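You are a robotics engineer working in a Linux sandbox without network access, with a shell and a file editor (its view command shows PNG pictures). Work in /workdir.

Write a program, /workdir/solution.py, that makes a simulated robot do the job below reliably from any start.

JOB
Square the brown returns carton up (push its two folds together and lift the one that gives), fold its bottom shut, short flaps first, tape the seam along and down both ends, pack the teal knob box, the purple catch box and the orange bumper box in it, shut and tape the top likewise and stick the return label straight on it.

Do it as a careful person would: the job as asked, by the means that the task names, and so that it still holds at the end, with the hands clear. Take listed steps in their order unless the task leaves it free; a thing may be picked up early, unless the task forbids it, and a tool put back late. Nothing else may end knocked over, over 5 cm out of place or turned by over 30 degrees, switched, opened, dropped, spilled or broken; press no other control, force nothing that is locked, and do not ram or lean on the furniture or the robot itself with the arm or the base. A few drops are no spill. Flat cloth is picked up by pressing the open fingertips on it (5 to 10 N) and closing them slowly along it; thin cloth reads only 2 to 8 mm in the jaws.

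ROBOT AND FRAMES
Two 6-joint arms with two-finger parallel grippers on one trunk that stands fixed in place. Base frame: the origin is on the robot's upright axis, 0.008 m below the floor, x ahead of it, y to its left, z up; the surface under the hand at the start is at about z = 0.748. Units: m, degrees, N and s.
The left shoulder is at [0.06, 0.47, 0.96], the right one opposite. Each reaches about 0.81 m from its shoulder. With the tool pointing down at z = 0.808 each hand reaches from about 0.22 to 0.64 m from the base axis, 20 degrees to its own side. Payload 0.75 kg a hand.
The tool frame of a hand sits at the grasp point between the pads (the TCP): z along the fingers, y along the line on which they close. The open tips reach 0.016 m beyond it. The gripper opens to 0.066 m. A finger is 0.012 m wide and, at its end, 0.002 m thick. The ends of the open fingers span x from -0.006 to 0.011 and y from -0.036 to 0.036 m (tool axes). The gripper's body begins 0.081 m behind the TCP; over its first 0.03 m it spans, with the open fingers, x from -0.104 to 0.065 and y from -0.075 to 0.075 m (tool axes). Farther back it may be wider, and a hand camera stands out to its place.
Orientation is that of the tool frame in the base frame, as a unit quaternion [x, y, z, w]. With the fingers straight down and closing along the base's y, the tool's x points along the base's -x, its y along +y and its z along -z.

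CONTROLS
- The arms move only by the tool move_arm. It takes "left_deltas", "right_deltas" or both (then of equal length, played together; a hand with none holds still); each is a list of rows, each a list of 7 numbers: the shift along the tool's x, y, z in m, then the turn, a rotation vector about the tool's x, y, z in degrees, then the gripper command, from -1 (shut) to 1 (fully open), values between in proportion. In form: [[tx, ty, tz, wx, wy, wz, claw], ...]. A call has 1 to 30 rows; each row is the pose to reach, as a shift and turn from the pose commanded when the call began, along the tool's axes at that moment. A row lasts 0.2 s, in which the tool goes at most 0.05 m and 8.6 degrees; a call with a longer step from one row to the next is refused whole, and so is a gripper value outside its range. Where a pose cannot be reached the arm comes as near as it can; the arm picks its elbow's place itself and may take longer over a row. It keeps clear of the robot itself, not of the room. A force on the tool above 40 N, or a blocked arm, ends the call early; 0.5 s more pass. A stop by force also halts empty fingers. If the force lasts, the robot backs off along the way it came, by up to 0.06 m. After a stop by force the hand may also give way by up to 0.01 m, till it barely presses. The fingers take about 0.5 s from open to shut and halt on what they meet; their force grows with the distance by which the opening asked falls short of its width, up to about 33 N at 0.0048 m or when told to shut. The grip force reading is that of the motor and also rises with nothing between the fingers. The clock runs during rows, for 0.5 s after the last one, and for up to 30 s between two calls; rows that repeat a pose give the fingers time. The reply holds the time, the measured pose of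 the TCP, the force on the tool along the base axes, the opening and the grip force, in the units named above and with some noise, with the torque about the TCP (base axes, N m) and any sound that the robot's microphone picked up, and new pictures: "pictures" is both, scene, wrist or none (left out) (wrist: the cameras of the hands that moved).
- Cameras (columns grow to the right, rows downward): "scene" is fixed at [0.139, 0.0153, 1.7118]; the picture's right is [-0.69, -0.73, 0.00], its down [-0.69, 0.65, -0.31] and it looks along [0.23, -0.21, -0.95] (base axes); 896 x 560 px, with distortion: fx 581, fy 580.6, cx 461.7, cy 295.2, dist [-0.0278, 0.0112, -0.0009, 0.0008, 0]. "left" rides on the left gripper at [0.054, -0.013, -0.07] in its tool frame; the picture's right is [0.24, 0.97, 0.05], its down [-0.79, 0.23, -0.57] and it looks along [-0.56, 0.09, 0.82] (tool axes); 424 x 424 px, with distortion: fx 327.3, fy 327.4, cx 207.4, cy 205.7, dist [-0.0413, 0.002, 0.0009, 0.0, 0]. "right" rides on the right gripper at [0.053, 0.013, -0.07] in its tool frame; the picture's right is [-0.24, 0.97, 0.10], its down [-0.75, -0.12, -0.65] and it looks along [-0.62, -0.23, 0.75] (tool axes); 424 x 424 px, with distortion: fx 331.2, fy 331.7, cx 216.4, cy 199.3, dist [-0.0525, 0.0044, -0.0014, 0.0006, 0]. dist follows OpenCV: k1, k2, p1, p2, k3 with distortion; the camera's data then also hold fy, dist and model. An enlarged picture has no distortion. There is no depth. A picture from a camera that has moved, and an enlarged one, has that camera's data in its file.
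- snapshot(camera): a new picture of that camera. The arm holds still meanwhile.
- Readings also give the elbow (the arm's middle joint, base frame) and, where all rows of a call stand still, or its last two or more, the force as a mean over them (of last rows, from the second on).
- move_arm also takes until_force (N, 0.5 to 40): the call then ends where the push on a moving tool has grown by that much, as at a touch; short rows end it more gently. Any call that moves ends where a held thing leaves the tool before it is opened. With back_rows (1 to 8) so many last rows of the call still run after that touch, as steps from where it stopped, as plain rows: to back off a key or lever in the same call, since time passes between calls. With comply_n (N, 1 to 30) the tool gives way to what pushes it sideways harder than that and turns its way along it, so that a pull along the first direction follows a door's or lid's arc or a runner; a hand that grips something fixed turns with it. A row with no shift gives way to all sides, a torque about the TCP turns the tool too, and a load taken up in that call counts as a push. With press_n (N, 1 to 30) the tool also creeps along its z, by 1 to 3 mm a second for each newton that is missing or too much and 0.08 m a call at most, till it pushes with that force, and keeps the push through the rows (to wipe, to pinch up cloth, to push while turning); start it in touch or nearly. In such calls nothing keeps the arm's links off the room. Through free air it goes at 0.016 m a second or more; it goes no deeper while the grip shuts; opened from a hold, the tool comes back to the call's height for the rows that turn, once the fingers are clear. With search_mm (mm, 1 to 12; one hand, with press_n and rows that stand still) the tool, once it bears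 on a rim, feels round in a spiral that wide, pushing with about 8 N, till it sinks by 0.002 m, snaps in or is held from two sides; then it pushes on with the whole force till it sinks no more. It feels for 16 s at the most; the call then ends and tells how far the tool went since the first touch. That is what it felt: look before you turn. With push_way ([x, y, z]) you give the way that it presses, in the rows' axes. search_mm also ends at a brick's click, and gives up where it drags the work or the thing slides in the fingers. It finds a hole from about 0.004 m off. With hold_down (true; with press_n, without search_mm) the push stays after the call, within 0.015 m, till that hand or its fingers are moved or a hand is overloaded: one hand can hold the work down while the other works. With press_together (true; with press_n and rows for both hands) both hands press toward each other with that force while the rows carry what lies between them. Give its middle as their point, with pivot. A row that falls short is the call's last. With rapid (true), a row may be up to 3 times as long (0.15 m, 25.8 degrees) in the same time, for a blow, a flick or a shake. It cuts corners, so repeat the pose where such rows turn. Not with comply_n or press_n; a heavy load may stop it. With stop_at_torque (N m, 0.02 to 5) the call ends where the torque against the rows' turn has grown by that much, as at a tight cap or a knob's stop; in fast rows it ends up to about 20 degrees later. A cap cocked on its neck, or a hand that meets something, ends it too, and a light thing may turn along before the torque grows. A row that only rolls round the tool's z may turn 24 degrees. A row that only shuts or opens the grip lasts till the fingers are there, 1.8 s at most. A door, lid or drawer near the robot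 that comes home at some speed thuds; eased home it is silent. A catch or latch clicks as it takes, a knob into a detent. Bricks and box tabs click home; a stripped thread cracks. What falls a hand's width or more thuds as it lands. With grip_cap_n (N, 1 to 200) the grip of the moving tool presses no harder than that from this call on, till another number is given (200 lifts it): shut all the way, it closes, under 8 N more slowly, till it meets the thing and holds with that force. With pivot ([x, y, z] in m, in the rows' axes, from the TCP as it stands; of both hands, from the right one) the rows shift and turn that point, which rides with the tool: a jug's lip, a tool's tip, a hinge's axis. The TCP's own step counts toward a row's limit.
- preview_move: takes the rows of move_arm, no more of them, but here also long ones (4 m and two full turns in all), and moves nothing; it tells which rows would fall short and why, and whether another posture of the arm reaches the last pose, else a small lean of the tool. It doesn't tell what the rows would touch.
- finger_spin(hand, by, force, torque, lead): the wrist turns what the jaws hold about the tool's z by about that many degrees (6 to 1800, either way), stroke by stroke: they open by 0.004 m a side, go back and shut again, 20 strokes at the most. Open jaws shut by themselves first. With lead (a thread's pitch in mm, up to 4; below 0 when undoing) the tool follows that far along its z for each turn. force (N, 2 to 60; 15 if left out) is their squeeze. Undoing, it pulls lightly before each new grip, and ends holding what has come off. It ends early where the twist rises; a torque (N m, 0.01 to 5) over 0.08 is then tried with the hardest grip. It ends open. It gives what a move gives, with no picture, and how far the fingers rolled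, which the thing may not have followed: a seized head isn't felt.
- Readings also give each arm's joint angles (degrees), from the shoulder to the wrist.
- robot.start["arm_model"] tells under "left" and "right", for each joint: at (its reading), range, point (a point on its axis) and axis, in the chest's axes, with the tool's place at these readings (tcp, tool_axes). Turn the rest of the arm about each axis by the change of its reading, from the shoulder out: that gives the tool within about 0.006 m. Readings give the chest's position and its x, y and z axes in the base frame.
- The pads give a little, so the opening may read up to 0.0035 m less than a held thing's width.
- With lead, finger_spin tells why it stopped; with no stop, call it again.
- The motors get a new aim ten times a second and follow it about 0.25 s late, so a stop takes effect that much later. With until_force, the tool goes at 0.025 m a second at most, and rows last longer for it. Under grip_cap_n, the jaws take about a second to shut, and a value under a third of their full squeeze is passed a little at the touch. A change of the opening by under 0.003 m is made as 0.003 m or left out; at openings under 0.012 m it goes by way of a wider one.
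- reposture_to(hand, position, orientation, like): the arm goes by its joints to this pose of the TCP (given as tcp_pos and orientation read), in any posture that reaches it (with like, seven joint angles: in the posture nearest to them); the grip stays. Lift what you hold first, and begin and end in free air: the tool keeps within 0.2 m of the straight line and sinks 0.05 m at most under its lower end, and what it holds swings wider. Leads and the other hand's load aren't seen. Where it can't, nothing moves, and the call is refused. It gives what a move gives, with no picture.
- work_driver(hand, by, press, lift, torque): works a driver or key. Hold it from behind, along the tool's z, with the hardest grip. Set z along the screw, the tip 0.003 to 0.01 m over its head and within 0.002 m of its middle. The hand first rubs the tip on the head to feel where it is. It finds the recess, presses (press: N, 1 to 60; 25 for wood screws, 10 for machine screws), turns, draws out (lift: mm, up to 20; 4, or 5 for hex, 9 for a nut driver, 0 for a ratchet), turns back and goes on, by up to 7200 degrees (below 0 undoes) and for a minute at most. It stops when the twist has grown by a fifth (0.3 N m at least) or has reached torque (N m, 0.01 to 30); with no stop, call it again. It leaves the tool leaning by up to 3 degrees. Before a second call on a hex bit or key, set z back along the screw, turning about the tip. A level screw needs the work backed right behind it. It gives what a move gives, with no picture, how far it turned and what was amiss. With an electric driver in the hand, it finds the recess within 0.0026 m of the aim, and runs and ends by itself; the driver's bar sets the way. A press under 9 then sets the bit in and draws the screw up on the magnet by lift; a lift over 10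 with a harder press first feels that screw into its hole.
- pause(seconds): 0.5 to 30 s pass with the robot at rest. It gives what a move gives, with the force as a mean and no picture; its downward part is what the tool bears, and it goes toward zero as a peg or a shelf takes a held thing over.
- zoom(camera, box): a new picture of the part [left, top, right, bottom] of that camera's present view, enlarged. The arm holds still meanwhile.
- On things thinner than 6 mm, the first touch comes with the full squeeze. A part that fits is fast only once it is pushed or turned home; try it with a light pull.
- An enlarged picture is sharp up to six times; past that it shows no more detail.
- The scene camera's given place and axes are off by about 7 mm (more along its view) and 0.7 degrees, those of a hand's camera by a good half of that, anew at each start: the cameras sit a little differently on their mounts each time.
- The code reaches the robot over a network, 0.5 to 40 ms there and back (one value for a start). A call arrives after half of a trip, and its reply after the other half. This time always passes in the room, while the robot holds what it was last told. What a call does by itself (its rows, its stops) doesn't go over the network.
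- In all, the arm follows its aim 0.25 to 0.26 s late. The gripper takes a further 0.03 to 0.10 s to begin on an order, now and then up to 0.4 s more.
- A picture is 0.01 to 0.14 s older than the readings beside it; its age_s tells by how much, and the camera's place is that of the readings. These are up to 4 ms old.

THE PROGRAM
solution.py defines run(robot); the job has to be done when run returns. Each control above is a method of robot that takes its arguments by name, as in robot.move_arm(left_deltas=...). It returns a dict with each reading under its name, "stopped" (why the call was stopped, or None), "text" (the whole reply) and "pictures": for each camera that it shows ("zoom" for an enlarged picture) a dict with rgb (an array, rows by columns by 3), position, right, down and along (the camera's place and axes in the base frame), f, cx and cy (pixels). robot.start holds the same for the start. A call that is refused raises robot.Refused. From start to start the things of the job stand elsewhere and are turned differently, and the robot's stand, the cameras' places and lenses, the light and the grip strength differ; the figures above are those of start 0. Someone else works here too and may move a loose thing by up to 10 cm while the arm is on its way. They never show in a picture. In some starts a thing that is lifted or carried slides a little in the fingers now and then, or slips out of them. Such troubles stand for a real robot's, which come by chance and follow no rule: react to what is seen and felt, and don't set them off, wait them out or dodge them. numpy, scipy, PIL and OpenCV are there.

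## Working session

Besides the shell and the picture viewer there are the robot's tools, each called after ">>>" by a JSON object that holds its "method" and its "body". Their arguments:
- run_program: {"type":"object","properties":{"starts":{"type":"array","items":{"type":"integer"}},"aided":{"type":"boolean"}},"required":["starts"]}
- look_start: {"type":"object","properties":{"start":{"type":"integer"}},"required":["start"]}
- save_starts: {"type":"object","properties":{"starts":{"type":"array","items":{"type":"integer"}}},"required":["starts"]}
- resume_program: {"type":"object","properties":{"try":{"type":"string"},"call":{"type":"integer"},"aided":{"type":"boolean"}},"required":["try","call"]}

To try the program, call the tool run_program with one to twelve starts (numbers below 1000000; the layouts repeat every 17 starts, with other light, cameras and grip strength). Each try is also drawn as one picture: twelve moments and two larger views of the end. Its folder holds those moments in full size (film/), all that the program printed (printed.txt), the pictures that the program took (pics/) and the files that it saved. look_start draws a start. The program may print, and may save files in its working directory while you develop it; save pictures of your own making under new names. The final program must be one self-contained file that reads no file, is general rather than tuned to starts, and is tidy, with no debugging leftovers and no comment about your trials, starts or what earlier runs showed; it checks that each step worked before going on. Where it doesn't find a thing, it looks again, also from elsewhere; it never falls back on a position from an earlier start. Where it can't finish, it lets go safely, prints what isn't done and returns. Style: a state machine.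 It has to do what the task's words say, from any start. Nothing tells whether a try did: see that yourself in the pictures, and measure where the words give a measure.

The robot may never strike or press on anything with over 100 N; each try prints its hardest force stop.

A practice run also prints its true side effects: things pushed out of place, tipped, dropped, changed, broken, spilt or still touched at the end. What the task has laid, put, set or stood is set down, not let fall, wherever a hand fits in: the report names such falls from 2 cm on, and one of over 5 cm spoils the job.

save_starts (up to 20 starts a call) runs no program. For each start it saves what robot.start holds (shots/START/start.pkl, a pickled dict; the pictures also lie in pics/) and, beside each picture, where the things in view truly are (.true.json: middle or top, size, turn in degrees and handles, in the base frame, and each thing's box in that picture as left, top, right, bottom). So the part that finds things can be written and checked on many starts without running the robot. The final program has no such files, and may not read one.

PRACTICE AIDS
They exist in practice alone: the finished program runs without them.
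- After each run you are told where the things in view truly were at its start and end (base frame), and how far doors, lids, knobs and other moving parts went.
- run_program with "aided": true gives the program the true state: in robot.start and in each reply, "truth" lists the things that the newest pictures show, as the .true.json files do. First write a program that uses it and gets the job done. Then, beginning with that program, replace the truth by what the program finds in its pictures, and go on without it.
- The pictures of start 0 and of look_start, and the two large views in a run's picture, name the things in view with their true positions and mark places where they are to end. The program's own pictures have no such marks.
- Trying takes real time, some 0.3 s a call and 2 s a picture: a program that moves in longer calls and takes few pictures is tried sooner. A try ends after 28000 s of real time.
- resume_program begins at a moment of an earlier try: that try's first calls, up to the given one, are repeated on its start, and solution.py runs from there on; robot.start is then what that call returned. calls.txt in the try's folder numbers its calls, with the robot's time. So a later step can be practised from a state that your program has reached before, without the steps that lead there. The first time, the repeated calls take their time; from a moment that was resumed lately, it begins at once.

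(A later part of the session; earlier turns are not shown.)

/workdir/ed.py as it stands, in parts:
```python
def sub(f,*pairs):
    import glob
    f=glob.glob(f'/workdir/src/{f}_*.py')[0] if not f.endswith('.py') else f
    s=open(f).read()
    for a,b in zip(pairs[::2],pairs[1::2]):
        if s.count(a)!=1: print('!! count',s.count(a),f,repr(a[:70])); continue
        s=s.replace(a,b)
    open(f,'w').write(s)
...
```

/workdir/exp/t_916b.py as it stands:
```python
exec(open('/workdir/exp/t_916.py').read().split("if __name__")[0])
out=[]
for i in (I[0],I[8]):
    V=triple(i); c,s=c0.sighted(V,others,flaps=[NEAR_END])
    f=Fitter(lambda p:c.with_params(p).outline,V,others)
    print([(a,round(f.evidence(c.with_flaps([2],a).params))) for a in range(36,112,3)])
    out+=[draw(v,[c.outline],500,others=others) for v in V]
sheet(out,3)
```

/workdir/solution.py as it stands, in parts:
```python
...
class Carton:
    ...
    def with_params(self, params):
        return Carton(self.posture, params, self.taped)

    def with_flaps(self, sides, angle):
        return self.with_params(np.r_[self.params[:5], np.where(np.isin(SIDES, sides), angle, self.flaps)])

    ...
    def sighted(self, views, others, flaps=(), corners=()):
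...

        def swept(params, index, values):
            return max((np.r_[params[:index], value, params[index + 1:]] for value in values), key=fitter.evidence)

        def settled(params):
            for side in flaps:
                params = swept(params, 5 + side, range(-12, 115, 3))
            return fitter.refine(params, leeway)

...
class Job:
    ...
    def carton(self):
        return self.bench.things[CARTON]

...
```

View /workdir/v/a.jpg

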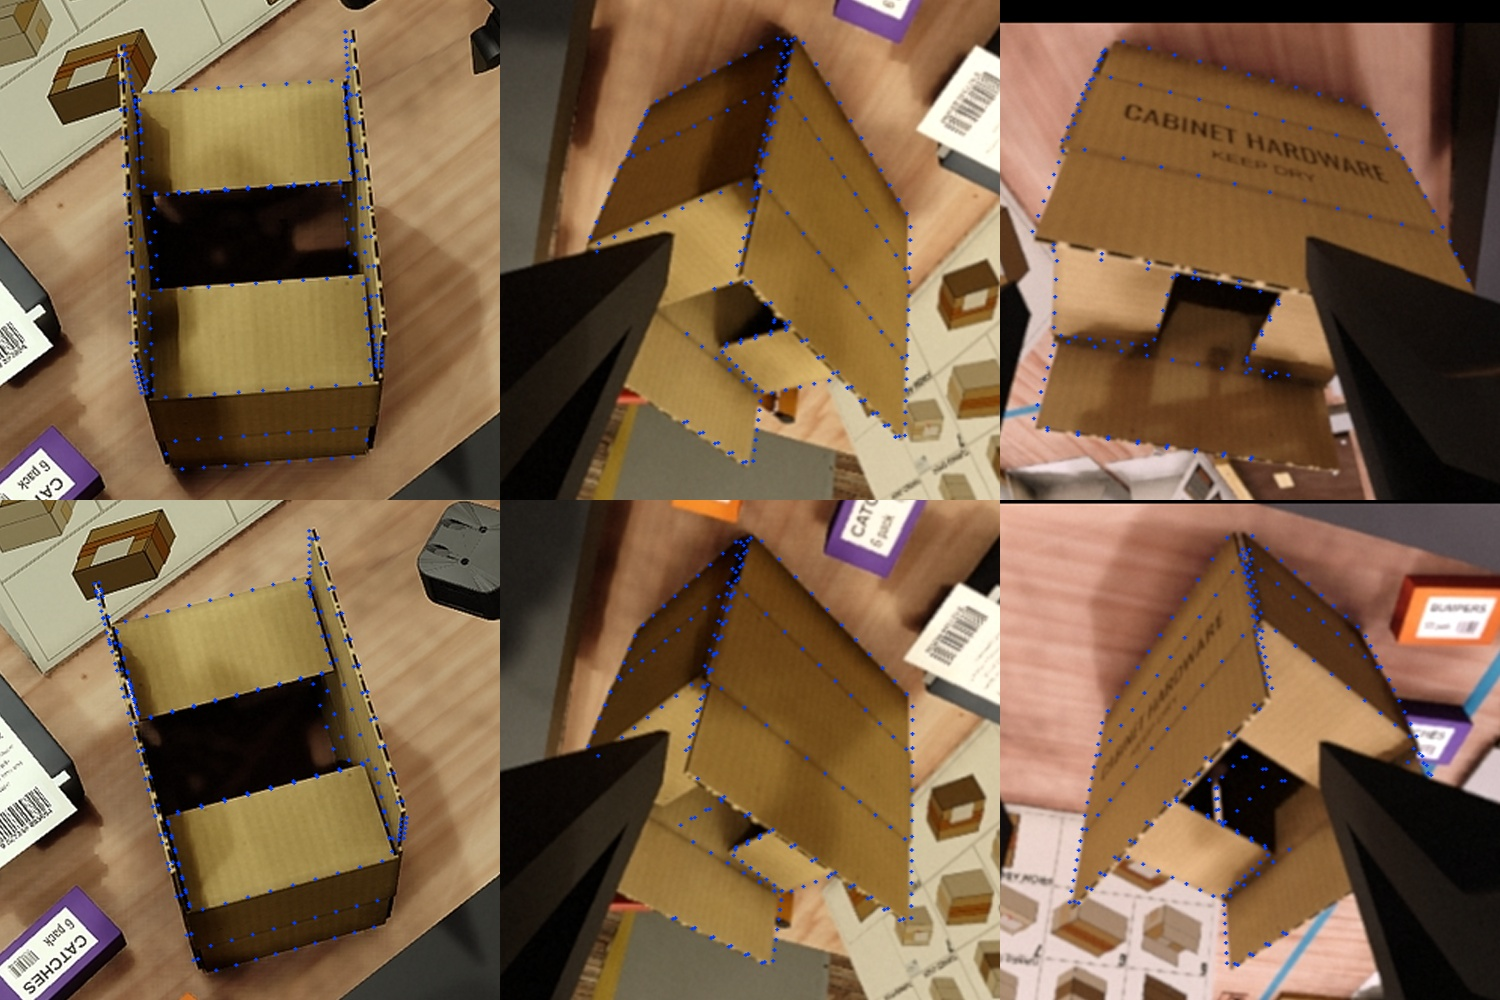

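```bash
cd /workdir; sed -n 10,36p src/p6*.py; cat > _e.py <<'E'
from ed import *
sub('p6','''        def swept(params, index, values):
            return max((np.r_[params[:index], value, params[index + 1:]] for value in values), key=fitter.evidence)
''','''        def swept(carton, side):
            return max((carton.with_flaps([side], angle).params for angle in range(-12, 115, 3)), key=fitter.evidence)
''','''params = swept(params, 5 + side, range(-12, 115, 3))''','''params = swept(self.with_params(params), side)''')
E
./B NONE; python3 exp/t_916b.py | cut -c1-200; python3 wrap.py; python3 final.py; cp solution.py cache/final_121.py; diff cache/final_119.py solution.py; wc -l solution.py
```

```text
class Carton:
    """The opened carton: x, y, yaw, table height, corner angle and its four upper flaps' angles.

    While it lies on a long wall, x and y are those of that wall's middle.
    """

    def __init__(self, posture, params, taped=False):
        self.posture, self.params, self.taped = posture, params, taped
        self.yaw, self.corner, self.flaps = params[2], params[4], params[5:]
        self.along, self.across = heading(self.yaw), heading(self.yaw + 90)
        self.centre, self.axes = pose_of(params)
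        if posture == LYING:
            self.axes = self.axes @ turn(0, 90)
            self.centre += BOARD * Z + HALF_WIDTH * self.axes @ heading(self.corner)
        else:
            self.centre += (HALF_HEIGHT + BOARD / 2 + FLAP * (posture == BOTTOM_UP)) * Z

    def with_params(self, params):
        return Carton(self.posture, params, self.taped)

    def with_flaps(self, sides, angle):
        return self.with_params(np.r_[self.params[:5], np.where(np.isin(SIDES, sides), angle, self.flaps)])

    def part_way(self, other, share):
        """The carton as it is, on a share of the way to another's place."""
built
[(36, 3646), (39, 3653), (42, 3670), (45, 3703), (48, 3747), (51, 3754), (54, 3735), (57, 3705), (60, 3676), (63, 3658), (66, 3627), (69, 3627), (72, 3651), (75, 3655), (78, 3664), (81, 3690), (84, 37
[(36, 3891), (39, 3923), (42, 3971), (45, 3974), (48, 3936), (51, 3896), (54, 3876), (57, 3869), (60, 3858), (63, 3847), (66, 3837), (69, 3834), (72, 3830), (75, 3827), (78, 3824), (81, 3821), (84, 38
unused local search score
3081 lines; over 130: []
931a932,940
>     def evidence(self, params):
>         """How much of the pictures' edges a fit explains; edges that fall together in a picture count once."""
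>         outline, total = self.model(params), 0
>         for view, _, pixels, ways in self.traces(outline):
>             scale = pixels_per_metre(view, outline)
>             crowding = np.exp(-((pixels[:, None] - pixels) ** 2).sum(2) / (0.004 * scale) ** 2).sum(1)
>             total += agreement(edge_field(view, 0.002 * scale), pixels[None], ways)[0] @ (scale ** 0.5 / crowding)
>         return total
> 
1305,1306c1314,1315
<         def swept(params, index, values):
<             return fitter.search([np.r_[params[:index], value, params[index + 1:]] for value in values], blur=0.002)[0]
---
>         def swept(carton, side):
>             return max((carton.with_flaps([side], angle).params for angle in range(-12, 115, 3)), key=fitter.evidence)
1310c1319
<                 params = swept(params, 5 + side, range(-12, 115, 3))
---
>                 params = swept(self.with_params(params), side)
2967c2976
<         enough = CREASED[self.flaps[0]] - 2 * self.setbacks[self.step(State.CREASE_SHORT)]
---
>         enough = CREASED[self.flaps[0]] - 2 * self.setbacks[self.step(State.CREASE_SHORT)] ** 2
3081 solution.py
```

>>> {"method": "run_program", "body": {"starts": [916,1003,1005,1006,1008,1009,1012,1014,1016,1017,1018,1019]}}

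```text
start 916: the program ran to its end; ended at 1278 s after 564 calls; force stops 0; side effects: none; picture: runs/121_start916/film.png
truly, at the start (base frame, m): brown returns carton middle [0.355, -0.208, 0.735], turned -88.0 degrees; teal knob box middle [0.283, -0.061, 0.752], turned -6.0 degrees; brown returns carton inside top [0.311, -0.21, 0.812], turned -88.0 degrees; purple catch box middle [0.351, 0.067, 0.751], turned 96.0 degrees; orange bumper box middle [0.232, 0.035, 0.749], turned 102.0 degrees; return label middle [0.474, 0.025, 0.808], turned -88.0 degrees; label feeder middle [0.5, 0.025, 0.771], turned -88.0 degrees; brown returns carton left wall middle [0.354, -0.173, 0.742], turned to 2.0 degrees (shut 90.0, open 0.0); brown returns carton left bottom flap middle [0.269, -0.176, 0.742], turned to 0.0 degrees (shut 90.0, open 0.0); brown returns carton front bottom flap middle [0.266, -0.211, 0.735], turned to 0.0 degrees (shut 90.0, open 0.0); brown returns carton back wall middle [0.359, -0.358, 0.744], turned to 178.0 degrees (shut 90.0, open 0.0); brown returns carton left top flap middle [0.439, -0.171, 0.742], turned to 0.0 degrees (shut 90.0, open 0.0); brown returns carton front top flap middle [0.444, -0.206, 0.735], turned to 0.0 degrees (shut 90.0, open 0.0); brown returns carton back bottom flap middle [0.27, -0.361, 0.744], turned to 0.0 degrees (shut 90.0, open 0.0); brown returns carton back top flap middle [0.448, -0.356, 0.744], turned to 0.0 degrees (shut 90.0, open 0.0); door panel middle [0.4, 0.201, 0.748], turned 2.0 degrees
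truly, at the end (base frame, m): brown returns carton middle [0.423, -0.096, 0.786], turned -37.0 degrees; return label middle [0.394, -0.131, 0.838], turned -127.0 degrees; red tape gun middle [0.393, -0.571, 0.762], turned 34.0 degrees; plain stile middle [0.367, 0.292, 0.743], turned -178.0 degrees; door panel middle [0.26, 0.189, 0.748], turned 2.0 degrees; brown returns carton back wall middle [0.329, -0.218, 0.786], turned to 90.1 degrees (shut 90.0, open 0.0); brown returns carton back top flap middle [0.352, -0.188, 0.836], turned to 90.3 degrees (shut 90.0, open 0.0); door panel middle [0.4, 0.201, 0.748], turned 2.0 degrees; brown returns carton right top flap middle [0.434, -0.202, 0.83], turned to 93.1 degrees (shut 90.0, open 0.0); door leaflet middle [0.639, 0.544, 0.866], turned -88.0 degrees
truly, parts that move: brown returns carton left wall turns from 90 (shut) to 0 (open) degrees: 2 at the start, 2 to 135 on the way, 89.9 at the end; brown returns carton left bottom flap turns from 90 (shut) to 0 (open) degrees: 0 at the start, 0 to 164.9 on the way, 89.7 at the end; brown returns carton front bottom flap turns from 90 (shut) to 0 (open) degrees: 0 at the start, 0 to 91.2 on the way, 90 at the end; brown returns carton back wall turns from 90 (shut) to 0 (open) degrees: 178 at the start, 45 to 178 on the way, 90.1 at the end; brown returns carton left top flap turns from 90 (shut) to 0 (open) degrees: 0 at the start, -4.9 to 137 on the way, 90 at the end; brown returns carton front top flap turns from 90 (shut) to 0 (open) degrees: 0 at the start, -1 to 90.5 on the way, 90.2 at the end; brown returns carton back bottom flap turns from 90 (shut) to 0 (open) degrees: 0 at the start, -4.2 to 91.1 on the way, 90 at the end; brown returns carton back top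 flap turns from 90 (shut) to 0 (open) degrees: 0 at the start, -4.3 to 90.8 on the way, 90.3 at the end

start 1003: the program ran to its end; ended at 1606 s after 766 calls; force stops 0; side effects: none; picture: runs/121_start1003/film.png
truly, at the start (base frame, m): brown returns carton middle [0.357, -0.201, 0.75], turned -76.0 degrees; teal knob box middle [0.276, 0.021, 0.766], turned 25.0 degrees; brown returns carton inside top [0.313, -0.212, 0.826], turned -76.0 degrees; purple catch box middle [0.389, 0.064, 0.765], turned 85.0 degrees; orange bumper box middle [0.256, 0.129, 0.763], turned 48.0 degrees; return label middle [0.53, 0.082, 0.823], turned -108.0 degrees; brown returns carton back wall middle [0.393, -0.346, 0.759], turned to 178.0 degrees (shut 90.0, open 0.0); brown returns carton back top flap middle [0.48, -0.324, 0.759], turned to 0.0 degrees (shut 90.0, open 0.0); door panel middle [0.395, 0.228, 0.763], turned 4.0 degrees; door panel middle [0.26, 0.218, 0.763], turned 4.0 degrees; brown returns carton back bottom flap middle [0.307, -0.368, 0.759], turned to 0.0 degrees (shut 90.0, open 0.0); label feeder middle [0.554, 0.074, 0.785], turned -108.0 degrees; brown returns carton front top flap middle [0.443, -0.179, 0.75], turned to 0.0 degrees (shut 90.0, open 0.0); carton leaflet middle [0.675, -0.238, 0.88], turned -84.0 degrees; brown returns carton left wall middle [0.348, -0.167, 0.756], turned to 2.0 degrees (shut 90.0, open 0.0); brown returns carton left top flap middle [0.43, -0.146, 0.756], turned to 0.0 degrees (shut 90.0, open 0.0)
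truly, at the end (base frame, m): brown returns carton middle [0.416, -0.133, 0.8], turned -37.0 degrees; return label middle [0.383, -0.167, 0.853], turned -128.0 degrees; locking bar middle [0.221, 0.511, 0.758], turned -97.0 degrees; brown returns carton back top flap middle [0.349, -0.228, 0.851], turned to 90.3 degrees (shut 90.0, open 0.0); brown returns carton back wall middle [0.327, -0.258, 0.8], turned to 91.0 degrees (shut 90.0, open 0.0); brown returns carton right top flap middle [0.43, -0.24, 0.844], turned to 94.7 degrees (shut 90.0, open 0.0); brown returns carton right wall middle [0.461, -0.262, 0.8], turned to 89.0 degrees (shut 90.0, open 0.0); plain stile middle [0.362, 0.326, 0.757], turned -176.0 degrees; brown returns carton left top flap middle [0.312, -0.151, 0.846], turned to 90.9 degrees (shut 90.0, open 0.0); brown returns carton front top flap middle [0.393, -0.164, 0.851], turned to 90.3 degrees (shut 90.0, open 0.0); brown returns carton back bottom flap middle [0.349, -0.228, 0.75], turned to 90.0 degrees (shut 90.0, open 0.0); red tape gun middle [0.535, -0.56, 0.777], turned 19.0 degrees; brown returns carton left wall middle [0.281, -0.129, 0.8], turned to 89.0 degrees (shut 90.0, open 0.0); door leaflet middle [0.621, 0.592, 0.88], turned -86.0 degrees; door panel middle [0.26, 0.218, 0.763], turned 4.0 degrees; door panel middle [0.395, 0.228, 0.763], turned 4.0 degrees
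truly, parts that move: brown returns carton back wall turns from 90 (shut) to 0 (open) degrees: 178 at the start, 45 to 178 on the way, 91 at the end; brown returns carton back top flap turns from 90 (shut) to 0 (open) degrees: 0 at the start, -2.9 to 90.6 on the way, 90.3 at the end; brown returns carton back bottom flap turns from 90 (shut) to 0 (open) degrees: 0 at the start, -6.5 to 90.4 on the way, 90 at the end; brown returns carton front top flap turns from 90 (shut) to 0 (open) degrees: 0 at the start, -1 to 90.9 on the way, 90.3 at the end; brown returns carton left wall turns from 90 (shut) to 0 (open) degrees: 2 at the start, 2 to 135 on the way, 89 at the end; brown returns carton left top flap turns from 90 (shut) to 0 (open) degrees: 0 at the start, -1.5 to 156.7 on the way, 90.9 at the end; brown returns carton front bottom flap turns from 90 (shut) to 0 (open) degrees: 0 at the start, -0.5 to 90.5 on the way, 90 at the end; brown returns carton left bottom flap turns from 90 (shut) to 0 (open) degrees: 0 at the start, 0 to 157.9 on the way, 89.7 at the end
Setback in OPEN_UP: the carton has not opened
Setback in PACK: the teal knob box is beyond the right hand's reach
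Setback in CHECK_TAPE: some tape is missing
Setback in CHECK_TAPE: some tape is missing

start 1005: the program ran to its end; ended at 1319 s after 601 calls; force stops 0; side effects: none; picture: runs/121_start1005/film.png
truly, at the start (base frame, m): brown returns carton middle [0.443, 0.001, 0.745], turned -88.0 degrees; teal knob box middle [0.247, 0.131, 0.761], turned -127.0 degrees; brown returns carton inside top [0.398, 0.0, 0.822], turned -88.0 degrees; purple catch box middle [0.381, 0.179, 0.76], turned -142.0 degrees; orange bumper box middle [0.233, 0.264, 0.758], turned 21.0 degrees; return label middle [0.503, 0.23, 0.818], turned -66.0 degrees; label feeder middle [0.527, 0.24, 0.781], turned -66.0 degrees; brown returns carton front bottom flap middle [0.354, -0.002, 0.745], turned to 0.0 degrees (shut 90.0, open 0.0); brown returns carton left bottom flap middle [0.357, 0.034, 0.752], turned to 0.0 degrees (shut 90.0, open 0.0); brown returns carton back bottom flap middle [0.359, -0.151, 0.754], turned to 0.0 degrees (shut 90.0, open 0.0); door panel middle [0.395, 0.372, 0.758], turned 7.0 degrees; door panel middle [0.252, 0.357, 0.758], turned 10.0 degrees; brown returns carton left wall middle [0.441, 0.036, 0.752], turned to 2.0 degrees (shut 90.0, open 0.0); brown returns carton back wall middle [0.448, -0.148, 0.754], turned to 178.0 degrees (shut 90.0, open 0.0); press-in hinge middle [0.521, 0.408, 0.779], turned -41.0 degrees; plain stile middle [0.343, 0.469, 0.753], turned -172.0 degrees
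truly, at the end (base frame, m): brown returns carton middle [0.413, -0.096, 0.796], turned -32.0 degrees; return label middle [0.389, -0.132, 0.848], turned -124.0 degrees; plain stile middle [0.343, 0.469, 0.753], turned -172.0 degrees; door panel middle [0.252, 0.357, 0.758], turned 10.0 degrees; door panel middle [0.395, 0.372, 0.758], turned 7.0 degrees; brown returns carton back top flap middle [0.354, -0.195, 0.846], turned to 90.3 degrees (shut 90.0, open 0.0); brown returns carton back wall middle [0.333, -0.227, 0.796], turned to 91.3 degrees (shut 90.0, open 0.0); red tape gun middle [0.471, -0.432, 0.772], turned 14.0 degrees; press-in hinge middle [0.521, 0.408, 0.779], turned -41.0 degrees; brown returns carton right top flap middle [0.435, -0.202, 0.841], turned to 91.9 degrees (shut 90.0, open 0.0); brown returns carton right wall middle [0.468, -0.222, 0.796], turned to 88.7 degrees (shut 90.0, open 0.0); brown returns carton left top flap middle [0.312, -0.122, 0.841], turned to 91.6 degrees (shut 90.0, open 0.0); brown returns carton front top flap middle [0.393, -0.128, 0.846], turned to 90.3 degrees (shut 90.0, open 0.0); label feeder middle [0.527, 0.24, 0.781], turned -66.0 degrees; brown returns carton left wall middle [0.279, -0.102, 0.796], turned to 88.7 degrees (shut 90.0, open 0.0)
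truly, parts that move: brown returns carton front bottom flap turns from 90 (shut) to 0 (open) degrees: 0 at the start, 0 to 90.5 on the way, 90 at the end; brown returns carton left bottom flap turns from 90 (shut) to 0 (open) degrees: 0 at the start, -0.4 to 156.2 on the way, 89.7 at the end; brown returns carton back bottom flap turns from 90 (shut) to 0 (open) degrees: 0 at the start, -8.9 to 90.5 on the way, 90 at the end; brown returns carton left wall turns from 90 (shut) to 0 (open) degrees: 2 at the start, 2 to 135 on the way, 88.7 at the end; brown returns carton back wall turns from 90 (shut) to 0 (open) degrees: 178 at the start, 45 to 178 on the way, 91.3 at the end; brown returns carton left top flap turns from 90 (shut) to 0 (open) degrees: 0 at the start, -3.6 to 158.5 on the way, 91.6 at the end; brown returns carton front top flap turns from 90 (shut) to 0 (open) degrees: 0 at the start, -0.9 to 90.7 on the way, 90.3 at the end; brown returns carton right bottom flap turns from 90 (shut) to 0 (open) degrees: -0 at the start, -0 to 164.3 on the way, 89.8 at the end
Setback in MAKE_ROOM: the purple catch box is not in the fingers

start 1006: the program ran to its end; ended at 1345 s after 609 calls; force stops 0; side effects: none; picture: runs/121_start1006/film.png
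truly, at the start (base frame, m): teal knob box middle [0.303, 0.136, 0.759], turned 157.0 degrees; brown returns carton inside top [0.276, -0.11, 0.82], turned -77.0 degrees; purple catch box middle [0.405, 0.107, 0.758], turned 60.0 degrees; orange bumper box middle [0.362, 0.21, 0.756], turned 170.0 degrees; return label middle [0.514, 0.079, 0.816], turned -92.0 degrees; brown returns carton left bottom flap middle [0.229, -0.085, 0.75], turned to 0.0 degrees (shut 90.0, open 0.0); brown returns carton front bottom flap middle [0.233, -0.12, 0.743], turned to 0.0 degrees (shut 90.0, open 0.0); door panel middle [0.322, 0.286, 0.756], turned -5.0 degrees; brown returns carton left wall middle [0.312, -0.066, 0.75], turned to 2.0 degrees (shut 90.0, open 0.0); brown returns carton left top flap middle [0.395, -0.047, 0.75], turned to 0.0 degrees (shut 90.0, open 0.0); label feeder middle [0.54, 0.079, 0.779], turned -92.0 degrees; door panel middle [0.457, 0.273, 0.756], turned -5.0 degrees; brown returns carton back bottom flap middle [0.267, -0.266, 0.752], turned to 0.0 degrees (shut 90.0, open 0.0); brown returns carton back wall middle [0.353, -0.246, 0.752], turned to 178.0 degrees (shut 90.0, open 0.0); brown returns carton front top flap middle [0.406, -0.08, 0.743], turned to 0.0 degrees (shut 90.0, open 0.0); press-in hinge middle [0.56, 0.221, 0.779], turned -60.0 degrees
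truly, at the end (base frame, m): brown returns carton middle [0.428, -0.099, 0.794], turned -35.0 degrees; return label middle [0.395, -0.136, 0.846], turned -127.0 degrees; door panel middle [0.322, 0.286, 0.756], turned -5.0 degrees; red tape gun middle [0.35, -0.464, 0.77], turned 46.0 degrees; locking bar middle [0.343, 0.648, 0.75], turned -88.0 degrees; plain stile middle [0.463, 0.353, 0.751], turned 174.0 degrees; door panel middle [0.457, 0.273, 0.756], turned -5.0 degrees
truly, parts that move: brown returns carton left bottom flap turns from 90 (shut) to 0 (open) degrees: 0 at the start, 0 to 145 on the way, 89.7 at the end; brown returns carton front bottom flap turns from 90 (shut) to 0 (open) degrees: 0 at the start, -5.7 to 90.6 on the way, 90 at the end; brown returns carton left wall turns from 90 (shut) to 0 (open) degrees: 2 at the start, 2 to 135 on the way, 89 at the end; brown returns carton left top flap turns from 90 (shut) to 0 (open) degrees: 0 at the start, -1.5 to 164.9 on the way, 94.9 at the end; brown returns carton back bottom flap turns from 90 (shut) to 0 (open) degrees: 0 at the start, -10.1 to 90.5 on the way, 90 at the end; brown returns carton back wall turns from 90 (shut) to 0 (open) degrees: 178 at the start, 45 to 178 on the way, 91 at the end; brown returns carton front top flap turns from 90 (shut) to 0 (open) degrees: 0 at the start, -2.7 to 90.6 on the way, 90.5 at the end; brown returns carton back top flap turns from 90 (shut) to 0 (open) degrees: 0 at the start, -2.8 to 90.7 on the way, 90.6 at the end
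Setback in PACK: the fingers have come down on the purple catch box

start 1008: the program ran to its end; ended at 1250 s after 571 calls; force stops 0; side effects: purple catch box was let fall 2 cm into its place; picture: runs/121_start1008/film.png
truly, at the start (base frame, m): brown returns carton middle [0.453, -0.269, 0.737], turned -94.0 degrees; teal knob box middle [0.331, -0.033, 0.754], turned -3.0 degrees; brown returns carton inside top [0.409, -0.266, 0.814], turned -94.0 degrees; purple catch box middle [0.469, 0.028, 0.753], turned 57.0 degrees; orange bumper box middle [0.331, 0.08, 0.751], turned 60.0 degrees; return label middle [0.586, -0.016, 0.81], turned -82.0 degrees; brown returns carton back wall middle [0.442, -0.418, 0.746], turned to 178.0 degrees (shut 90.0, open 0.0); brown returns carton back bottom flap middle [0.354, -0.412, 0.746], turned to 0.0 degrees (shut 90.0, open 0.0); brown returns carton right wall middle [0.44, -0.454, 0.739], turned to 2.0 degrees (shut 90.0, open 0.0); brown returns carton right bottom flap middle [0.355, -0.447, 0.739], turned to -0.0 degrees (shut 90.0, open 0.0); brown returns carton back top flap middle [0.531, -0.425, 0.746], turned to 0.0 degrees (shut 90.0, open 0.0); brown returns carton front bottom flap middle [0.365, -0.262, 0.737], turned to 0.0 degrees (shut 90.0, open 0.0); brown returns carton right top flap middle [0.525, -0.459, 0.739], turned to -0.0 degrees (shut 90.0, open 0.0); brown returns carton left wall middle [0.456, -0.234, 0.743], turned to 2.0 degrees (shut 90.0, open 0.0); brown returns carton left bottom flap middle [0.371, -0.228, 0.743], turned to 0.0 degrees (shut 90.0, open 0.0); brown returns carton front top flap middle [0.542, -0.275, 0.737], turned to 0.0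 degrees (shut 90.0, open 0.0)
truly, at the end (base frame, m): brown returns carton middle [0.421, -0.103, 0.787], turned -39.0 degrees; return label middle [0.387, -0.141, 0.84], turned -129.0 degrees; locking bar middle [0.365, 0.486, 0.744], turned -103.0 degrees; plain stile middle [0.499, 0.266, 0.744], turned 175.0 degrees; door panel middle [0.372, 0.176, 0.75], turned -17.0 degrees
truly, parts that move: brown returns carton back wall turns from 90 (shut) to 0 (open) degrees: 178 at the start, 45 to 178 on the way, 91.2 at the end; brown returns carton back bottom flap turns from 90 (shut) to 0 (open) degrees: 0 at the start, -4.9 to 90.6 on the way, 90 at the end; brown returns carton right wall turns from 90 (shut) to 0 (open) degrees: 2 at the start, 2 to 135 on the way, 88.8 at the end; brown returns carton right bottom flap turns from 90 (shut) to 0 (open) degrees: -0 at the start, -0 to 165.5 on the way, 89.7 at the end; brown returns carton back top flap turns from 90 (shut) to 0 (open) degrees: 0 at the start, -2.9 to 90.5 on the way, 90.3 at the end; brown returns carton front bottom flap turns from 90 (shut) to 0 (open) degrees: 0 at the start, 0 to 90.9 on the way, 90 at the end; brown returns carton right top flap turns from 90 (shut) to 0 (open) degrees: -0 at the start, -0.1 to 165.9 on the way, 94.4 at the end; brown returns carton left wall turns from 90 (shut) to 0 (open) degrees: 2 at the start, 2 to 135 on the way, 88.8 at the end

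start 1009: the program ran to its end; ended at 1309 s after 592 calls; force stops 0; side effects: none; picture: runs/121_start1009/film.png
truly, at the start (base frame, m): teal knob box middle [0.315, 0.145, 0.754], turned 77.0 degrees; brown returns carton inside top [0.28, -0.194, 0.815], turned -87.0 degrees; purple catch box middle [0.398, 0.051, 0.753], turned 78.0 degrees; orange bumper box middle [0.281, 0.025, 0.751], turned -21.0 degrees; return label middle [0.514, 0.051, 0.812], turned -90.0 degrees; door panel middle [0.311, 0.254, 0.751], turned -9.0 degrees; label feeder middle [0.54, 0.051, 0.774], turned -90.0 degrees; door panel middle [0.449, 0.227, 0.751], turned -8.0 degrees; brown returns carton left wall middle [0.323, -0.157, 0.745], turned to 2.0 degrees (shut 90.0, open 0.0); brown returns carton left top flap middle [0.407, -0.152, 0.745], turned to 0.0 degrees (shut 90.0, open 0.0); brown returns carton front top flap middle [0.413, -0.187, 0.738], turned to 0.0 degrees (shut 90.0, open 0.0); brown returns carton back wall middle [0.332, -0.341, 0.747], turned to 178.0 degrees (shut 90.0, open 0.0); brown returns carton left bottom flap middle [0.238, -0.161, 0.745], turned to 0.0 degrees (shut 90.0, open 0.0); brown returns carton back top flap middle [0.421, -0.337, 0.747], turned to 0.0 degrees (shut 90.0, open 0.0); brown returns carton front bottom flap middle [0.236, -0.196, 0.738], turned to 0.0 degrees (shut 90.0, open 0.0); brown returns carton back bottom flap middle [0.243, -0.346, 0.747], turned to 0.0 degrees (shut 90.0, open 0.0)
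truly, at the end (base frame, m): brown returns carton middle [0.427, -0.106, 0.789], turned -39.0 degrees; return label middle [0.398, -0.141, 0.841], turned -130.0 degrees; red tape gun middle [0.345, -0.508, 0.765], turned -2.0 degrees; locking bar middle [0.365, 0.572, 0.746], turned -98.0 degrees; plain stile middle [0.43, 0.337, 0.747], turned 175.0 degrees; door panel middle [0.311, 0.254, 0.751], turned -9.0 degrees; brown returns carton back wall middle [0.334, -0.229, 0.789], turned to 91.8 degrees (shut 90.0, open 0.0); door panel middle [0.449, 0.227, 0.751], turned -8.0 degrees; brown returns carton back top flap middle [0.358, -0.199, 0.839], turned to 90.5 degrees (shut 90.0, open 0.0); brown returns carton right top flap middle [0.438, -0.214, 0.833], turned to 94.6 degrees (shut 90.0, open 0.0)
truly, parts that move: brown returns carton left wall turns from 90 (shut) to 0 (open) degrees: 2 at the start, 2 to 135 on the way, 88.2 at the end; brown returns carton left top flap turns from 90 (shut) to 0 (open) degrees: 0 at the start, 0 to 164.7 on the way, 93.7 at the end; brown returns carton front top flap turns from 90 (shut) to 0 (open) degrees: 0 at the start, -1.6 to 90.7 on the way, 90.4 at the end; brown returns carton back wall turns from 90 (shut) to 0 (open) degrees: 178 at the start, 45 to 178 on the way, 91.8 at the end; brown returns carton left bottom flap turns from 90 (shut) to 0 (open) degrees: 0 at the start, 0 to 163.8 on the way, 89.7 at the end; brown returns carton back top flap turns from 90 (shut) to 0 (open) degrees: 0 at the start, -10.5 to 90.6 on the way, 90.5 at the end; brown returns carton front bottom flap turns from 90 (shut) to 0 (open) degrees: 0 at the start, 0 to 90.7 on the way, 90 at the end; brown returns carton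 back bottom flap turns from 90 (shut) to 0 (open) degrees: 0 at the start, -4.6 to 90.7 on the way, 90 at the end

start 1012: the program ran to its end; ended at 1267 s after 579 calls; force stops 0; side effects: none; picture: runs/121_start1012/film.png
truly, at the start (base frame, m): brown returns carton middle [0.319, -0.143, 0.752], turned -79.0 degrees; teal knob box middle [0.265, 0.038, 0.768], turned 31.0 degrees; brown returns carton inside top [0.275, -0.151, 0.828], turned -79.0 degrees; purple catch box middle [0.44, 0.148, 0.767], turned -107.0 degrees; orange bumper box middle [0.31, 0.184, 0.765], turned -117.0 degrees; return label middle [0.561, 0.104, 0.825], turned -99.0 degrees; brown returns carton left wall middle [0.312, -0.109, 0.758], turned to 2.0 degrees (shut 90.0, open 0.0); brown returns carton left top flap middle [0.396, -0.093, 0.758], turned to 0.0 degrees (shut 90.0, open 0.0); brown returns carton left bottom flap middle [0.229, -0.124, 0.758], turned to 0.0 degrees (shut 90.0, open 0.0); brown returns carton front top flap middle [0.406, -0.126, 0.752], turned to 0.0 degrees (shut 90.0, open 0.0); brown returns carton front bottom flap middle [0.232, -0.16, 0.752], turned to 0.0 degrees (shut 90.0, open 0.0); brown returns carton back wall middle [0.347, -0.29, 0.761], turned to 178.0 degrees (shut 90.0, open 0.0); brown returns carton back top flap middle [0.434, -0.274, 0.761], turned to 0.0 degrees (shut 90.0, open 0.0); brown returns carton back bottom flap middle [0.26, -0.307, 0.761], turned to 0.0 degrees (shut 90.0, open 0.0); door panel middle [0.321, 0.315, 0.765], turned -19.0 degrees; carton leaflet middle [0.643, -0.206, 0.882], turned -99.0 degrees
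truly, at the end (base frame, m): brown returns carton middle [0.406, -0.097, 0.802], turned -34.0 degrees; purple catch box middle [0.349, -0.126, 0.774], turned -124.0 degrees; return label middle [0.379, -0.134, 0.855], turned -125.0 degrees; door panel middle [0.321, 0.315, 0.765], turned -19.0 degrees; red tape gun middle [0.385, -0.494, 0.779], turned 32.0 degrees; plain stile middle [0.472, 0.406, 0.759], turned 163.0 degrees; locking bar middle [0.339, 0.676, 0.76], turned -101.0 degrees; door panel middle [0.487, 0.284, 0.765], turned -31.0 degrees
truly, parts that move: brown returns carton left wall turns from 90 (shut) to 0 (open) degrees: 2 at the start, 2 to 135 on the way, 90.1 at the end; brown returns carton left top flap turns from 90 (shut) to 0 (open) degrees: 0 at the start, -1.5 to 160.7 on the way, 93.2 at the end; brown returns carton left bottom flap turns from 90 (shut) to 0 (open) degrees: 0 at the start, 0 to 157.7 on the way, 89.7 at the end; brown returns carton front top flap turns from 90 (shut) to 0 (open) degrees: 0 at the start, -1.5 to 91 on the way, 89.8 at the end; brown returns carton front bottom flap turns from 90 (shut) to 0 (open) degrees: 0 at the start, -8.5 to 90.5 on the way, 90 at the end; brown returns carton back wall turns from 90 (shut) to 0 (open) degrees: 178 at the start, 45 to 178 on the way, 89.9 at the end; brown returns carton back top flap turns from 90 (shut) to 0 (open) degrees: 0 at the start, -2.5 to 90.5 on the way, 90.4 at the end; brown returns carton back bottom flap turns from 90 (shut) to 0 (open) degrees: 0 at the start, -11.5 to 90.5 on the way, 90 at the end

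start 1014: the program ran to its end; ended at 1404 s after 638 calls; force stops 0; side effects: none; picture: runs/121_start1014/film.png
truly, at the start (base frame, m): brown returns carton middle [0.408, -0.138, 0.744], turned -84.0 degrees; teal knob box middle [0.297, 0.094, 0.76], turned 6.0 degrees; brown returns carton inside top [0.364, -0.143, 0.821], turned -84.0 degrees; purple catch box middle [0.41, 0.083, 0.759], turned -66.0 degrees; orange bumper box middle [0.362, 0.172, 0.757], turned 0.0 degrees; return label middle [0.521, 0.112, 0.817], turned -82.0 degrees; door panel middle [0.331, 0.259, 0.757], turned -4.0 degrees; door panel middle [0.459, 0.253, 0.757], turned 7.0 degrees; label feeder middle [0.547, 0.115, 0.78], turned -82.0 degrees; plain stile middle [0.408, 0.373, 0.752], turned 177.0 degrees; press-in hinge middle [0.604, 0.292, 0.782], turned -49.0 degrees; brown returns carton left bottom flap middle [0.32, -0.112, 0.75], turned to 0.0 degrees (shut 90.0, open 0.0); brown returns carton front bottom flap middle [0.32, -0.148, 0.744], turned to 0.0 degrees (shut 90.0, open 0.0); brown returns carton back bottom flap middle [0.335, -0.297, 0.753], turned to 0.0 degrees (shut 90.0, open 0.0); brown returns carton left wall middle [0.404, -0.103, 0.75], turned to 2.0 degrees (shut 90.0, open 0.0); brown returns carton back wall middle [0.424, -0.287, 0.753], turned to 178.0 degrees (shut 90.0, open 0.0)
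truly, at the end (base frame, m): brown returns carton middle [0.421, -0.106, 0.794], turned -38.0 degrees; return label middle [0.393, -0.141, 0.847], turned -129.0 degrees; red tape gun middle [0.377, -0.472, 0.771], turned -24.0 degrees; plain stile middle [0.408, 0.373, 0.752], turned 177.0 degrees; locking bar middle [0.345, 0.625, 0.751], turned -87.0 degrees; brown returns carton back top flap middle [0.352, -0.198, 0.845], turned to 90.3 degrees (shut 90.0, open 0.0); brown returns carton back wall middle [0.328, -0.228, 0.795], turned to 90.9 degrees (shut 90.0, open 0.0); door panel middle [0.331, 0.259, 0.757], turned -4.0 degrees; brown returns carton right top flap middle [0.433, -0.213, 0.837], turned to 95.8 degrees (shut 90.0, open 0.0); brown returns carton right wall middle [0.463, -0.236, 0.795], turned to 89.1 degrees (shut 90.0, open 0.0); door panel middle [0.459, 0.253, 0.757], turned 7.0 degrees; brown returns carton left top flap middle [0.317, -0.121, 0.841], turned to 90.0 degrees (shut 90.0, open 0.0); brown returns carton front top flap middle [0.398, -0.136, 0.845], turned to 90.3 degrees (shut 90.0, open 0.0); brown returns carton left wall middle [0.286, -0.098, 0.795], turned to 89.1 degrees (shut 90.0, open 0.0)
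truly, parts that move: brown returns carton left bottom flap turns from 90 (shut) to 0 (open) degrees: 0 at the start, -0.1 to 155.3 on the way, 89.7 at the end; brown returns carton front bottom flap turns from 90 (shut) to 0 (open) degrees: 0 at the start, 0 to 90.5 on the way, 90 at the end; brown returns carton back bottom flap turns from 90 (shut) to 0 (open) degrees: 0 at the start, -4.8 to 90.5 on the way, 90 at the end; brown returns carton left wall turns from 90 (shut) to 0 (open) degrees: 2 at the start, 2 to 135 on the way, 89.1 at the end; brown returns carton back wall turns from 90 (shut) to 0 (open) degrees: 178 at the start, 45 to 178 on the way, 90.9 at the end; brown returns carton back top flap turns from 90 (shut) to 0 (open) degrees: 0 at the start, -5.4 to 90.8 on the way, 90.3 at the end; brown returns carton left top flap turns from 90 (shut) to 0 (open) degrees: 0 at the start, 0 to 124.1 on the way, 90 at the end; brown returns carton right wall turns from 90 (shut) to 0 (open) degrees: 2 at the start, 2 to 135 on the way, 89.1 at the end
Setback in MAKE_ROOM: the purple catch box is not in the fingers
Setback in PACK: a move fell short

start 1016: the program ran to its end; ended at 1337 s after 616 calls; force stops 0; side effects: none; picture: runs/121_start1016/film.png
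truly, at the start (base frame, m): brown returns carton middle [0.429, -0.13, 0.74], turned -95.0 degrees; teal knob box middle [0.383, 0.149, 0.757], turned -165.0 degrees; brown returns carton inside top [0.385, -0.127, 0.816], turned -95.0 degrees; purple catch box middle [0.495, 0.078, 0.756], turned -95.0 degrees; orange bumper box middle [0.374, 0.044, 0.754], turned 146.0 degrees; return label middle [0.609, 0.075, 0.813], turned -86.0 degrees; door panel middle [0.387, 0.247, 0.753], turned 9.0 degrees; brown returns carton left bottom flap middle [0.348, -0.088, 0.746], turned to 0.0 degrees (shut 90.0, open 0.0); brown returns carton front bottom flap middle [0.341, -0.123, 0.74], turned to 0.0 degrees (shut 90.0, open 0.0); brown returns carton left wall middle [0.432, -0.096, 0.746], turned to 2.0 degrees (shut 90.0, open 0.0); brown returns carton back bottom flap middle [0.328, -0.272, 0.749], turned to 0.0 degrees (shut 90.0, open 0.0); door panel middle [0.528, 0.264, 0.753], turned 4.0 degrees; brown returns carton back wall middle [0.417, -0.28, 0.749], turned to 178.0 degrees (shut 90.0, open 0.0); brown returns carton left top flap middle [0.517, -0.103, 0.746], turned to 0.0 degrees (shut 90.0, open 0.0); brown returns carton front top flap middle [0.518, -0.138, 0.74], turned to 0.0 degrees (shut 90.0, open 0.0); plain stile middle [0.508, 0.356, 0.747], turned 179.0 degrees
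truly, at the end (base frame, m): brown returns carton middle [0.464, -0.104, 0.79], turned -41.0 degrees; return label middle [0.434, -0.14, 0.843], turned -132.0 degrees; brown returns carton back top flap middle [0.393, -0.196, 0.841], turned to 90.3 degrees (shut 90.0, open 0.0); red tape gun middle [0.491, -0.488, 0.767], turned 48.0 degrees; brown returns carton back wall middle [0.368, -0.225, 0.79], turned to 92.4 degrees (shut 90.0, open 0.0); door panel middle [0.387, 0.247, 0.753], turned 9.0 degrees; brown returns carton right top flap middle [0.471, -0.213, 0.835], turned to 93.7 degrees (shut 90.0, open 0.0); plain stile middle [0.508, 0.356, 0.747], turned 179.0 degrees; brown returns carton right wall middle [0.501, -0.237, 0.79], turned to 87.6 degrees (shut 90.0, open 0.0); brown returns carton left top flap middle [0.361, -0.115, 0.834], turned to 94.0 degrees (shut 90.0, open 0.0); brown returns carton back bottom flap middle [0.393, -0.196, 0.74], turned to 90.0 degrees (shut 90.0, open 0.0); brown returns carton front top flap middle [0.439, -0.133, 0.841], turned to 90.2 degrees (shut 90.0, open 0.0); door panel middle [0.528, 0.264, 0.753], turned 4.0 degrees
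truly, parts that move: brown returns carton left bottom flap turns from 90 (shut) to 0 (open) degrees: 0 at the start, 0 to 141.2 on the way, 89.7 at the end; brown returns carton front bottom flap turns from 90 (shut) to 0 (open) degrees: 0 at the start, -2.5 to 91.1 on the way, 90 at the end; brown returns carton left wall turns from 90 (shut) to 0 (open) degrees: 2 at the start, 2 to 135 on the way, 87.6 at the end; brown returns carton back bottom flap turns from 90 (shut) to 0 (open) degrees: 0 at the start, -6.2 to 90.3 on the way, 90 at the end; brown returns carton back wall turns from 90 (shut) to 0 (open) degrees: 178 at the start, 45 to 178 on the way, 92.4 at the end; brown returns carton left top flap turns from 90 (shut) to 0 (open) degrees: 0 at the start, -3.9 to 166.1 on the way, 94 at the end; brown returns carton front top flap turns from 90 (shut) to 0 (open) degrees: 0 at the start, -1.8 to 90.5 on the way, 90.2 at the end; brown returns carton back top flap turns from 90 (shut) to 0 (open) degrees: 0 at the start, -7 to 90.4 on the way, 90.3 at the end
Setback in PACK: the fingers have come down on the teal knob box
Setback in PACK: the teal knob box is beyond the right hand's reach

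start 1017: the program ran to its end; ended at 1409 s after 658 calls; force stops 0; side effects: none; picture: runs/121_start1017/film.png
truly, at the start (base frame, m): brown returns carton middle [0.415, -0.106, 0.744], turned -89.0 degrees; teal knob box middle [0.327, 0.061, 0.761], turned -16.0 degrees; brown returns carton inside top [0.371, -0.107, 0.821], turned -89.0 degrees; purple catch box middle [0.414, 0.151, 0.76], turned 84.0 degrees; orange bumper box middle [0.304, 0.163, 0.758], turned -74.0 degrees; return label middle [0.534, 0.127, 0.818], turned -89.0 degrees; brown returns carton left bottom flap middle [0.329, -0.073, 0.751], turned to 0.0 degrees (shut 90.0, open 0.0); brown returns carton front bottom flap middle [0.326, -0.108, 0.744], turned to 0.0 degrees (shut 90.0, open 0.0); brown returns carton left wall middle [0.414, -0.071, 0.751], turned to 2.0 degrees (shut 90.0, open 0.0); brown returns carton back bottom flap middle [0.33, -0.258, 0.753], turned to 0.0 degrees (shut 90.0, open 0.0); brown returns carton back wall middle [0.419, -0.256, 0.753], turned to 178.0 degrees (shut 90.0, open 0.0); door panel middle [0.32, 0.292, 0.758], turned 1.0 degrees; brown returns carton left top flap middle [0.499, -0.069, 0.751], turned to 0.0 degrees (shut 90.0, open 0.0); brown returns carton front top flap middle [0.504, -0.104, 0.744], turned to 0.0 degrees (shut 90.0, open 0.0); door panel middle [0.456, 0.295, 0.758], turned 1.0 degrees; brown returns carton back top flap middle [0.508, -0.254, 0.753], turned to 0.0 degrees (shut 90.0, open 0.0)
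truly, at the end (base frame, m): brown returns carton middle [0.408, -0.102, 0.795], turned -36.0 degrees; purple catch box middle [0.353, -0.13, 0.767], turned 56.0 degrees; return label middle [0.384, -0.137, 0.848], turned -126.0 degrees; locking bar middle [0.303, 0.598, 0.752], turned -95.0 degrees; plain stile middle [0.427, 0.394, 0.752], turned -179.0 degrees; door panel middle [0.32, 0.292, 0.758], turned 1.0 degrees; red tape gun middle [0.449, -0.486, 0.772], turned 64.0 degrees; door panel middle [0.456, 0.295, 0.758], turned 1.0 degrees
truly, parts that move: brown returns carton left bottom flap turns from 90 (shut) to 0 (open) degrees: 0 at the start, 0 to 135.4 on the way, 89.7 at the end; brown returns carton front bottom flap turns from 90 (shut) to 0 (open) degrees: 0 at the start, 0 to 90.9 on the way, 90 at the end; brown returns carton left wall turns from 90 (shut) to 0 (open) degrees: 2 at the start, 2 to 135 on the way, 88.4 at the end; brown returns carton back bottom flap turns from 90 (shut) to 0 (open) degrees: 0 at the start, -4.2 to 90.4 on the way, 90 at the end; brown returns carton back wall turns from 90 (shut) to 0 (open) degrees: 178 at the start, 45 to 178 on the way, 91.6 at the end; brown returns carton left top flap turns from 90 (shut) to 0 (open) degrees: 0 at the start, -4.9 to 158.8 on the way, 91.2 at the end; brown returns carton front top flap turns from 90 (shut) to 0 (open) degrees: 0 at the start, -4.3 to 90.7 on the way, 90.1 at the end; brown returns carton back top flap turns from 90 (shut) to 0 (open) degrees: 0 at the start, -3.5 to 90.5 on the way, 90.3 at the end
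Setback in PACK: the purple catch box is beyond the right hand's reach
Setback in CHECK_TAPE: some tape is missing

start 1018: the program ran to its end; ended at 1400 s after 622 calls; force stops 0; side effects: none; picture: runs/121_start1018/film.png
truly, at the start (base frame, m): brown returns carton middle [0.355, -0.208, 0.735], turned -88.0 degrees; teal knob box middle [0.283, -0.061, 0.752], turned -6.0 degrees; brown returns carton inside top [0.311, -0.21, 0.812], turned -88.0 degrees; purple catch box middle [0.351, 0.067, 0.751], turned 96.0 degrees; orange bumper box middle [0.232, 0.035, 0.749], turned 102.0 degrees; return label middle [0.474, 0.025, 0.808], turned -88.0 degrees; brown returns carton back wall middle [0.359, -0.358, 0.744], turned to 178.0 degrees (shut 90.0, open 0.0); brown returns carton back top flap middle [0.448, -0.356, 0.744], turned to 0.0 degrees (shut 90.0, open 0.0); brown returns carton back bottom flap middle [0.27, -0.361, 0.744], turned to 0.0 degrees (shut 90.0, open 0.0); brown returns carton left wall middle [0.354, -0.173, 0.742], turned to 2.0 degrees (shut 90.0, open 0.0); brown returns carton front top flap middle [0.444, -0.206, 0.735], turned to 0.0 degrees (shut 90.0, open 0.0); brown returns carton front bottom flap middle [0.266, -0.211, 0.735], turned to 0.0 degrees (shut 90.0, open 0.0); brown returns carton left top flap middle [0.439, -0.171, 0.742], turned to 0.0 degrees (shut 90.0, open 0.0); brown returns carton left bottom flap middle [0.269, -0.176, 0.742], turned to 0.0 degrees (shut 90.0, open 0.0); door panel middle [0.26, 0.189, 0.748], turned 2.0 degrees; label feeder middle [0.5, 0.025, 0.771], turned -88.0 degrees
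truly, at the end (base frame, m): brown returns carton middle [0.421, -0.089, 0.786], turned -35.0 degrees; return label middle [0.393, -0.126, 0.838], turned -126.0 degrees; locking bar middle [0.236, 0.554, 0.743], turned -85.0 degrees; red tape gun middle [0.385, -0.569, 0.762], turned 36.0 degrees; plain stile middle [0.367, 0.292, 0.743], turned -178.0 degrees; door panel middle [0.26, 0.189, 0.748], turned 2.0 degrees; door panel middle [0.4, 0.201, 0.748], turned 2.0 degrees; door leaflet middle [0.639, 0.544, 0.866], turned -88.0 degrees
truly, parts that move: brown returns carton back wall turns from 90 (shut) to 0 (open) degrees: 178 at the start, 45 to 178 on the way, 91.2 at the end; brown returns carton back top flap turns from 90 (shut) to 0 (open) degrees: 0 at the start, -4.7 to 91 on the way, 90.4 at the end; brown returns carton back bottom flap turns from 90 (shut) to 0 (open) degrees: 0 at the start, -4.1 to 90.5 on the way, 90 at the end; brown returns carton left wall turns from 90 (shut) to 0 (open) degrees: 2 at the start, 2 to 135 on the way, 88.8 at the end; brown returns carton front top flap turns from 90 (shut) to 0 (open) degrees: 0 at the start, -0.6 to 90.7 on the way, 90.1 at the end; brown returns carton front bottom flap turns from 90 (shut) to 0 (open) degrees: 0 at the start, 0 to 90.6 on the way, 90 at the end; brown returns carton left top flap turns from 90 (shut) to 0 (open) degrees: 0 at the start, -5.4 to 138.5 on the way, 90.4 at the end; brown returns carton left bottom flap turns from 90 (shut) to 0 (open) degrees: 0 at the start, 0 to 164.3 on the way, 89.7 at the end
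Setback in CHECK_TAPE: some tape is missing

start 1019: the program ran to its end; ended at 1321 s after 617 calls; force stops 0; side effects: none; picture: runs/121_start1019/film.png
truly, at the start (base frame, m): brown returns carton middle [0.386, -0.131, 0.734], turned -92.0 degrees; teal knob box middle [0.36, 0.196, 0.751], turned -174.0 degrees; brown returns carton inside top [0.341, -0.129, 0.81], turned -92.0 degrees; purple catch box middle [0.487, 0.065, 0.75], turned -75.0 degrees; orange bumper box middle [0.358, 0.101, 0.748], turned -2.0 degrees; return label middle [0.621, 0.108, 0.807], turned -99.0 degrees; brown returns carton left bottom flap middle [0.302, -0.093, 0.74], turned to 0.0 degrees (shut 90.0, open 0.0); brown returns carton front bottom flap middle [0.297, -0.128, 0.734], turned to 0.0 degrees (shut 90.0, open 0.0); brown returns carton left wall middle [0.387, -0.096, 0.74], turned to 2.0 degrees (shut 90.0, open 0.0); brown returns carton back bottom flap middle [0.293, -0.278, 0.743], turned to 0.0 degrees (shut 90.0, open 0.0); brown returns carton back wall middle [0.381, -0.281, 0.743], turned to 178.0 degrees (shut 90.0, open 0.0); door panel middle [0.386, 0.292, 0.747], turned -2.0 degrees; brown returns carton left top flap middle [0.472, -0.098, 0.74], turned to 0.0 degrees (shut 90.0, open 0.0); brown returns carton front top flap middle [0.475, -0.133, 0.734], turned to 0.0 degrees (shut 90.0, open 0.0); brown returns carton back top flap middle [0.47, -0.283, 0.743], turned to 0.0 degrees (shut 90.0, open 0.0); door panel middle [0.556, 0.287, 0.747], turned -14.0 degrees
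truly, at the end (base frame, m): brown returns carton middle [0.446, -0.103, 0.784], turned -38.0 degrees; return label middle [0.416, -0.14, 0.837], turned -130.0 degrees; locking bar middle [0.374, 0.612, 0.742], turned -87.0 degrees; door panel middle [0.386, 0.292, 0.747], turned -2.0 degrees; red tape gun middle [0.467, -0.461, 0.761], turned -3.0 degrees; plain stile middle [0.5, 0.387, 0.741], turned 178.0 degrees; brown returns carton back wall middle [0.355, -0.227, 0.784], turned to 92.1 degrees (shut 90.0, open 0.0); brown returns carton back top flap middle [0.379, -0.197, 0.835], turned to 90.2 degrees (shut 90.0, open 0.0); brown returns carton right top flap middle [0.458, -0.212, 0.831], turned to 89.9 degrees (shut 90.0, open 0.0); door panel middle [0.556, 0.287, 0.747], turned -14.0 degrees
truly, parts that move: brown returns carton left bottom flap turns from 90 (shut) to 0 (open) degrees: 0 at the start, 0 to 162.6 on the way, 89.7 at the end; brown returns carton front bottom flap turns from 90 (shut) to 0 (open) degrees: 0 at the start, -2.4 to 90.5 on the way, 90 at the end; brown returns carton left wall turns from 90 (shut) to 0 (open) degrees: 2 at the start, 2 to 135 on the way, 87.9 at the end; brown returns carton back bottom flap turns from 90 (shut) to 0 (open) degrees: 0 at the start, -8.6 to 90.4 on the way, 90 at the end; brown returns carton back wall turns from 90 (shut) to 0 (open) degrees: 178 at the start, 45 to 178 on the way, 92.1 at the end; brown returns carton left top flap turns from 90 (shut) to 0 (open) degrees: 0 at the start, -2.6 to 155.5 on the way, 89.9 at the end; brown returns carton front top flap turns from 90 (shut) to 0 (open) degrees: 0 at the start, -3 to 90.4 on the way, 90.1 at the end; brown returns carton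 back top flap turns from 90 (shut) to 0 (open) degrees: 0 at the start, -2.6 to 90.4 on the way, 90.2 at the end
Setback in CREASE_SHORT: a short flap has sprung back
```

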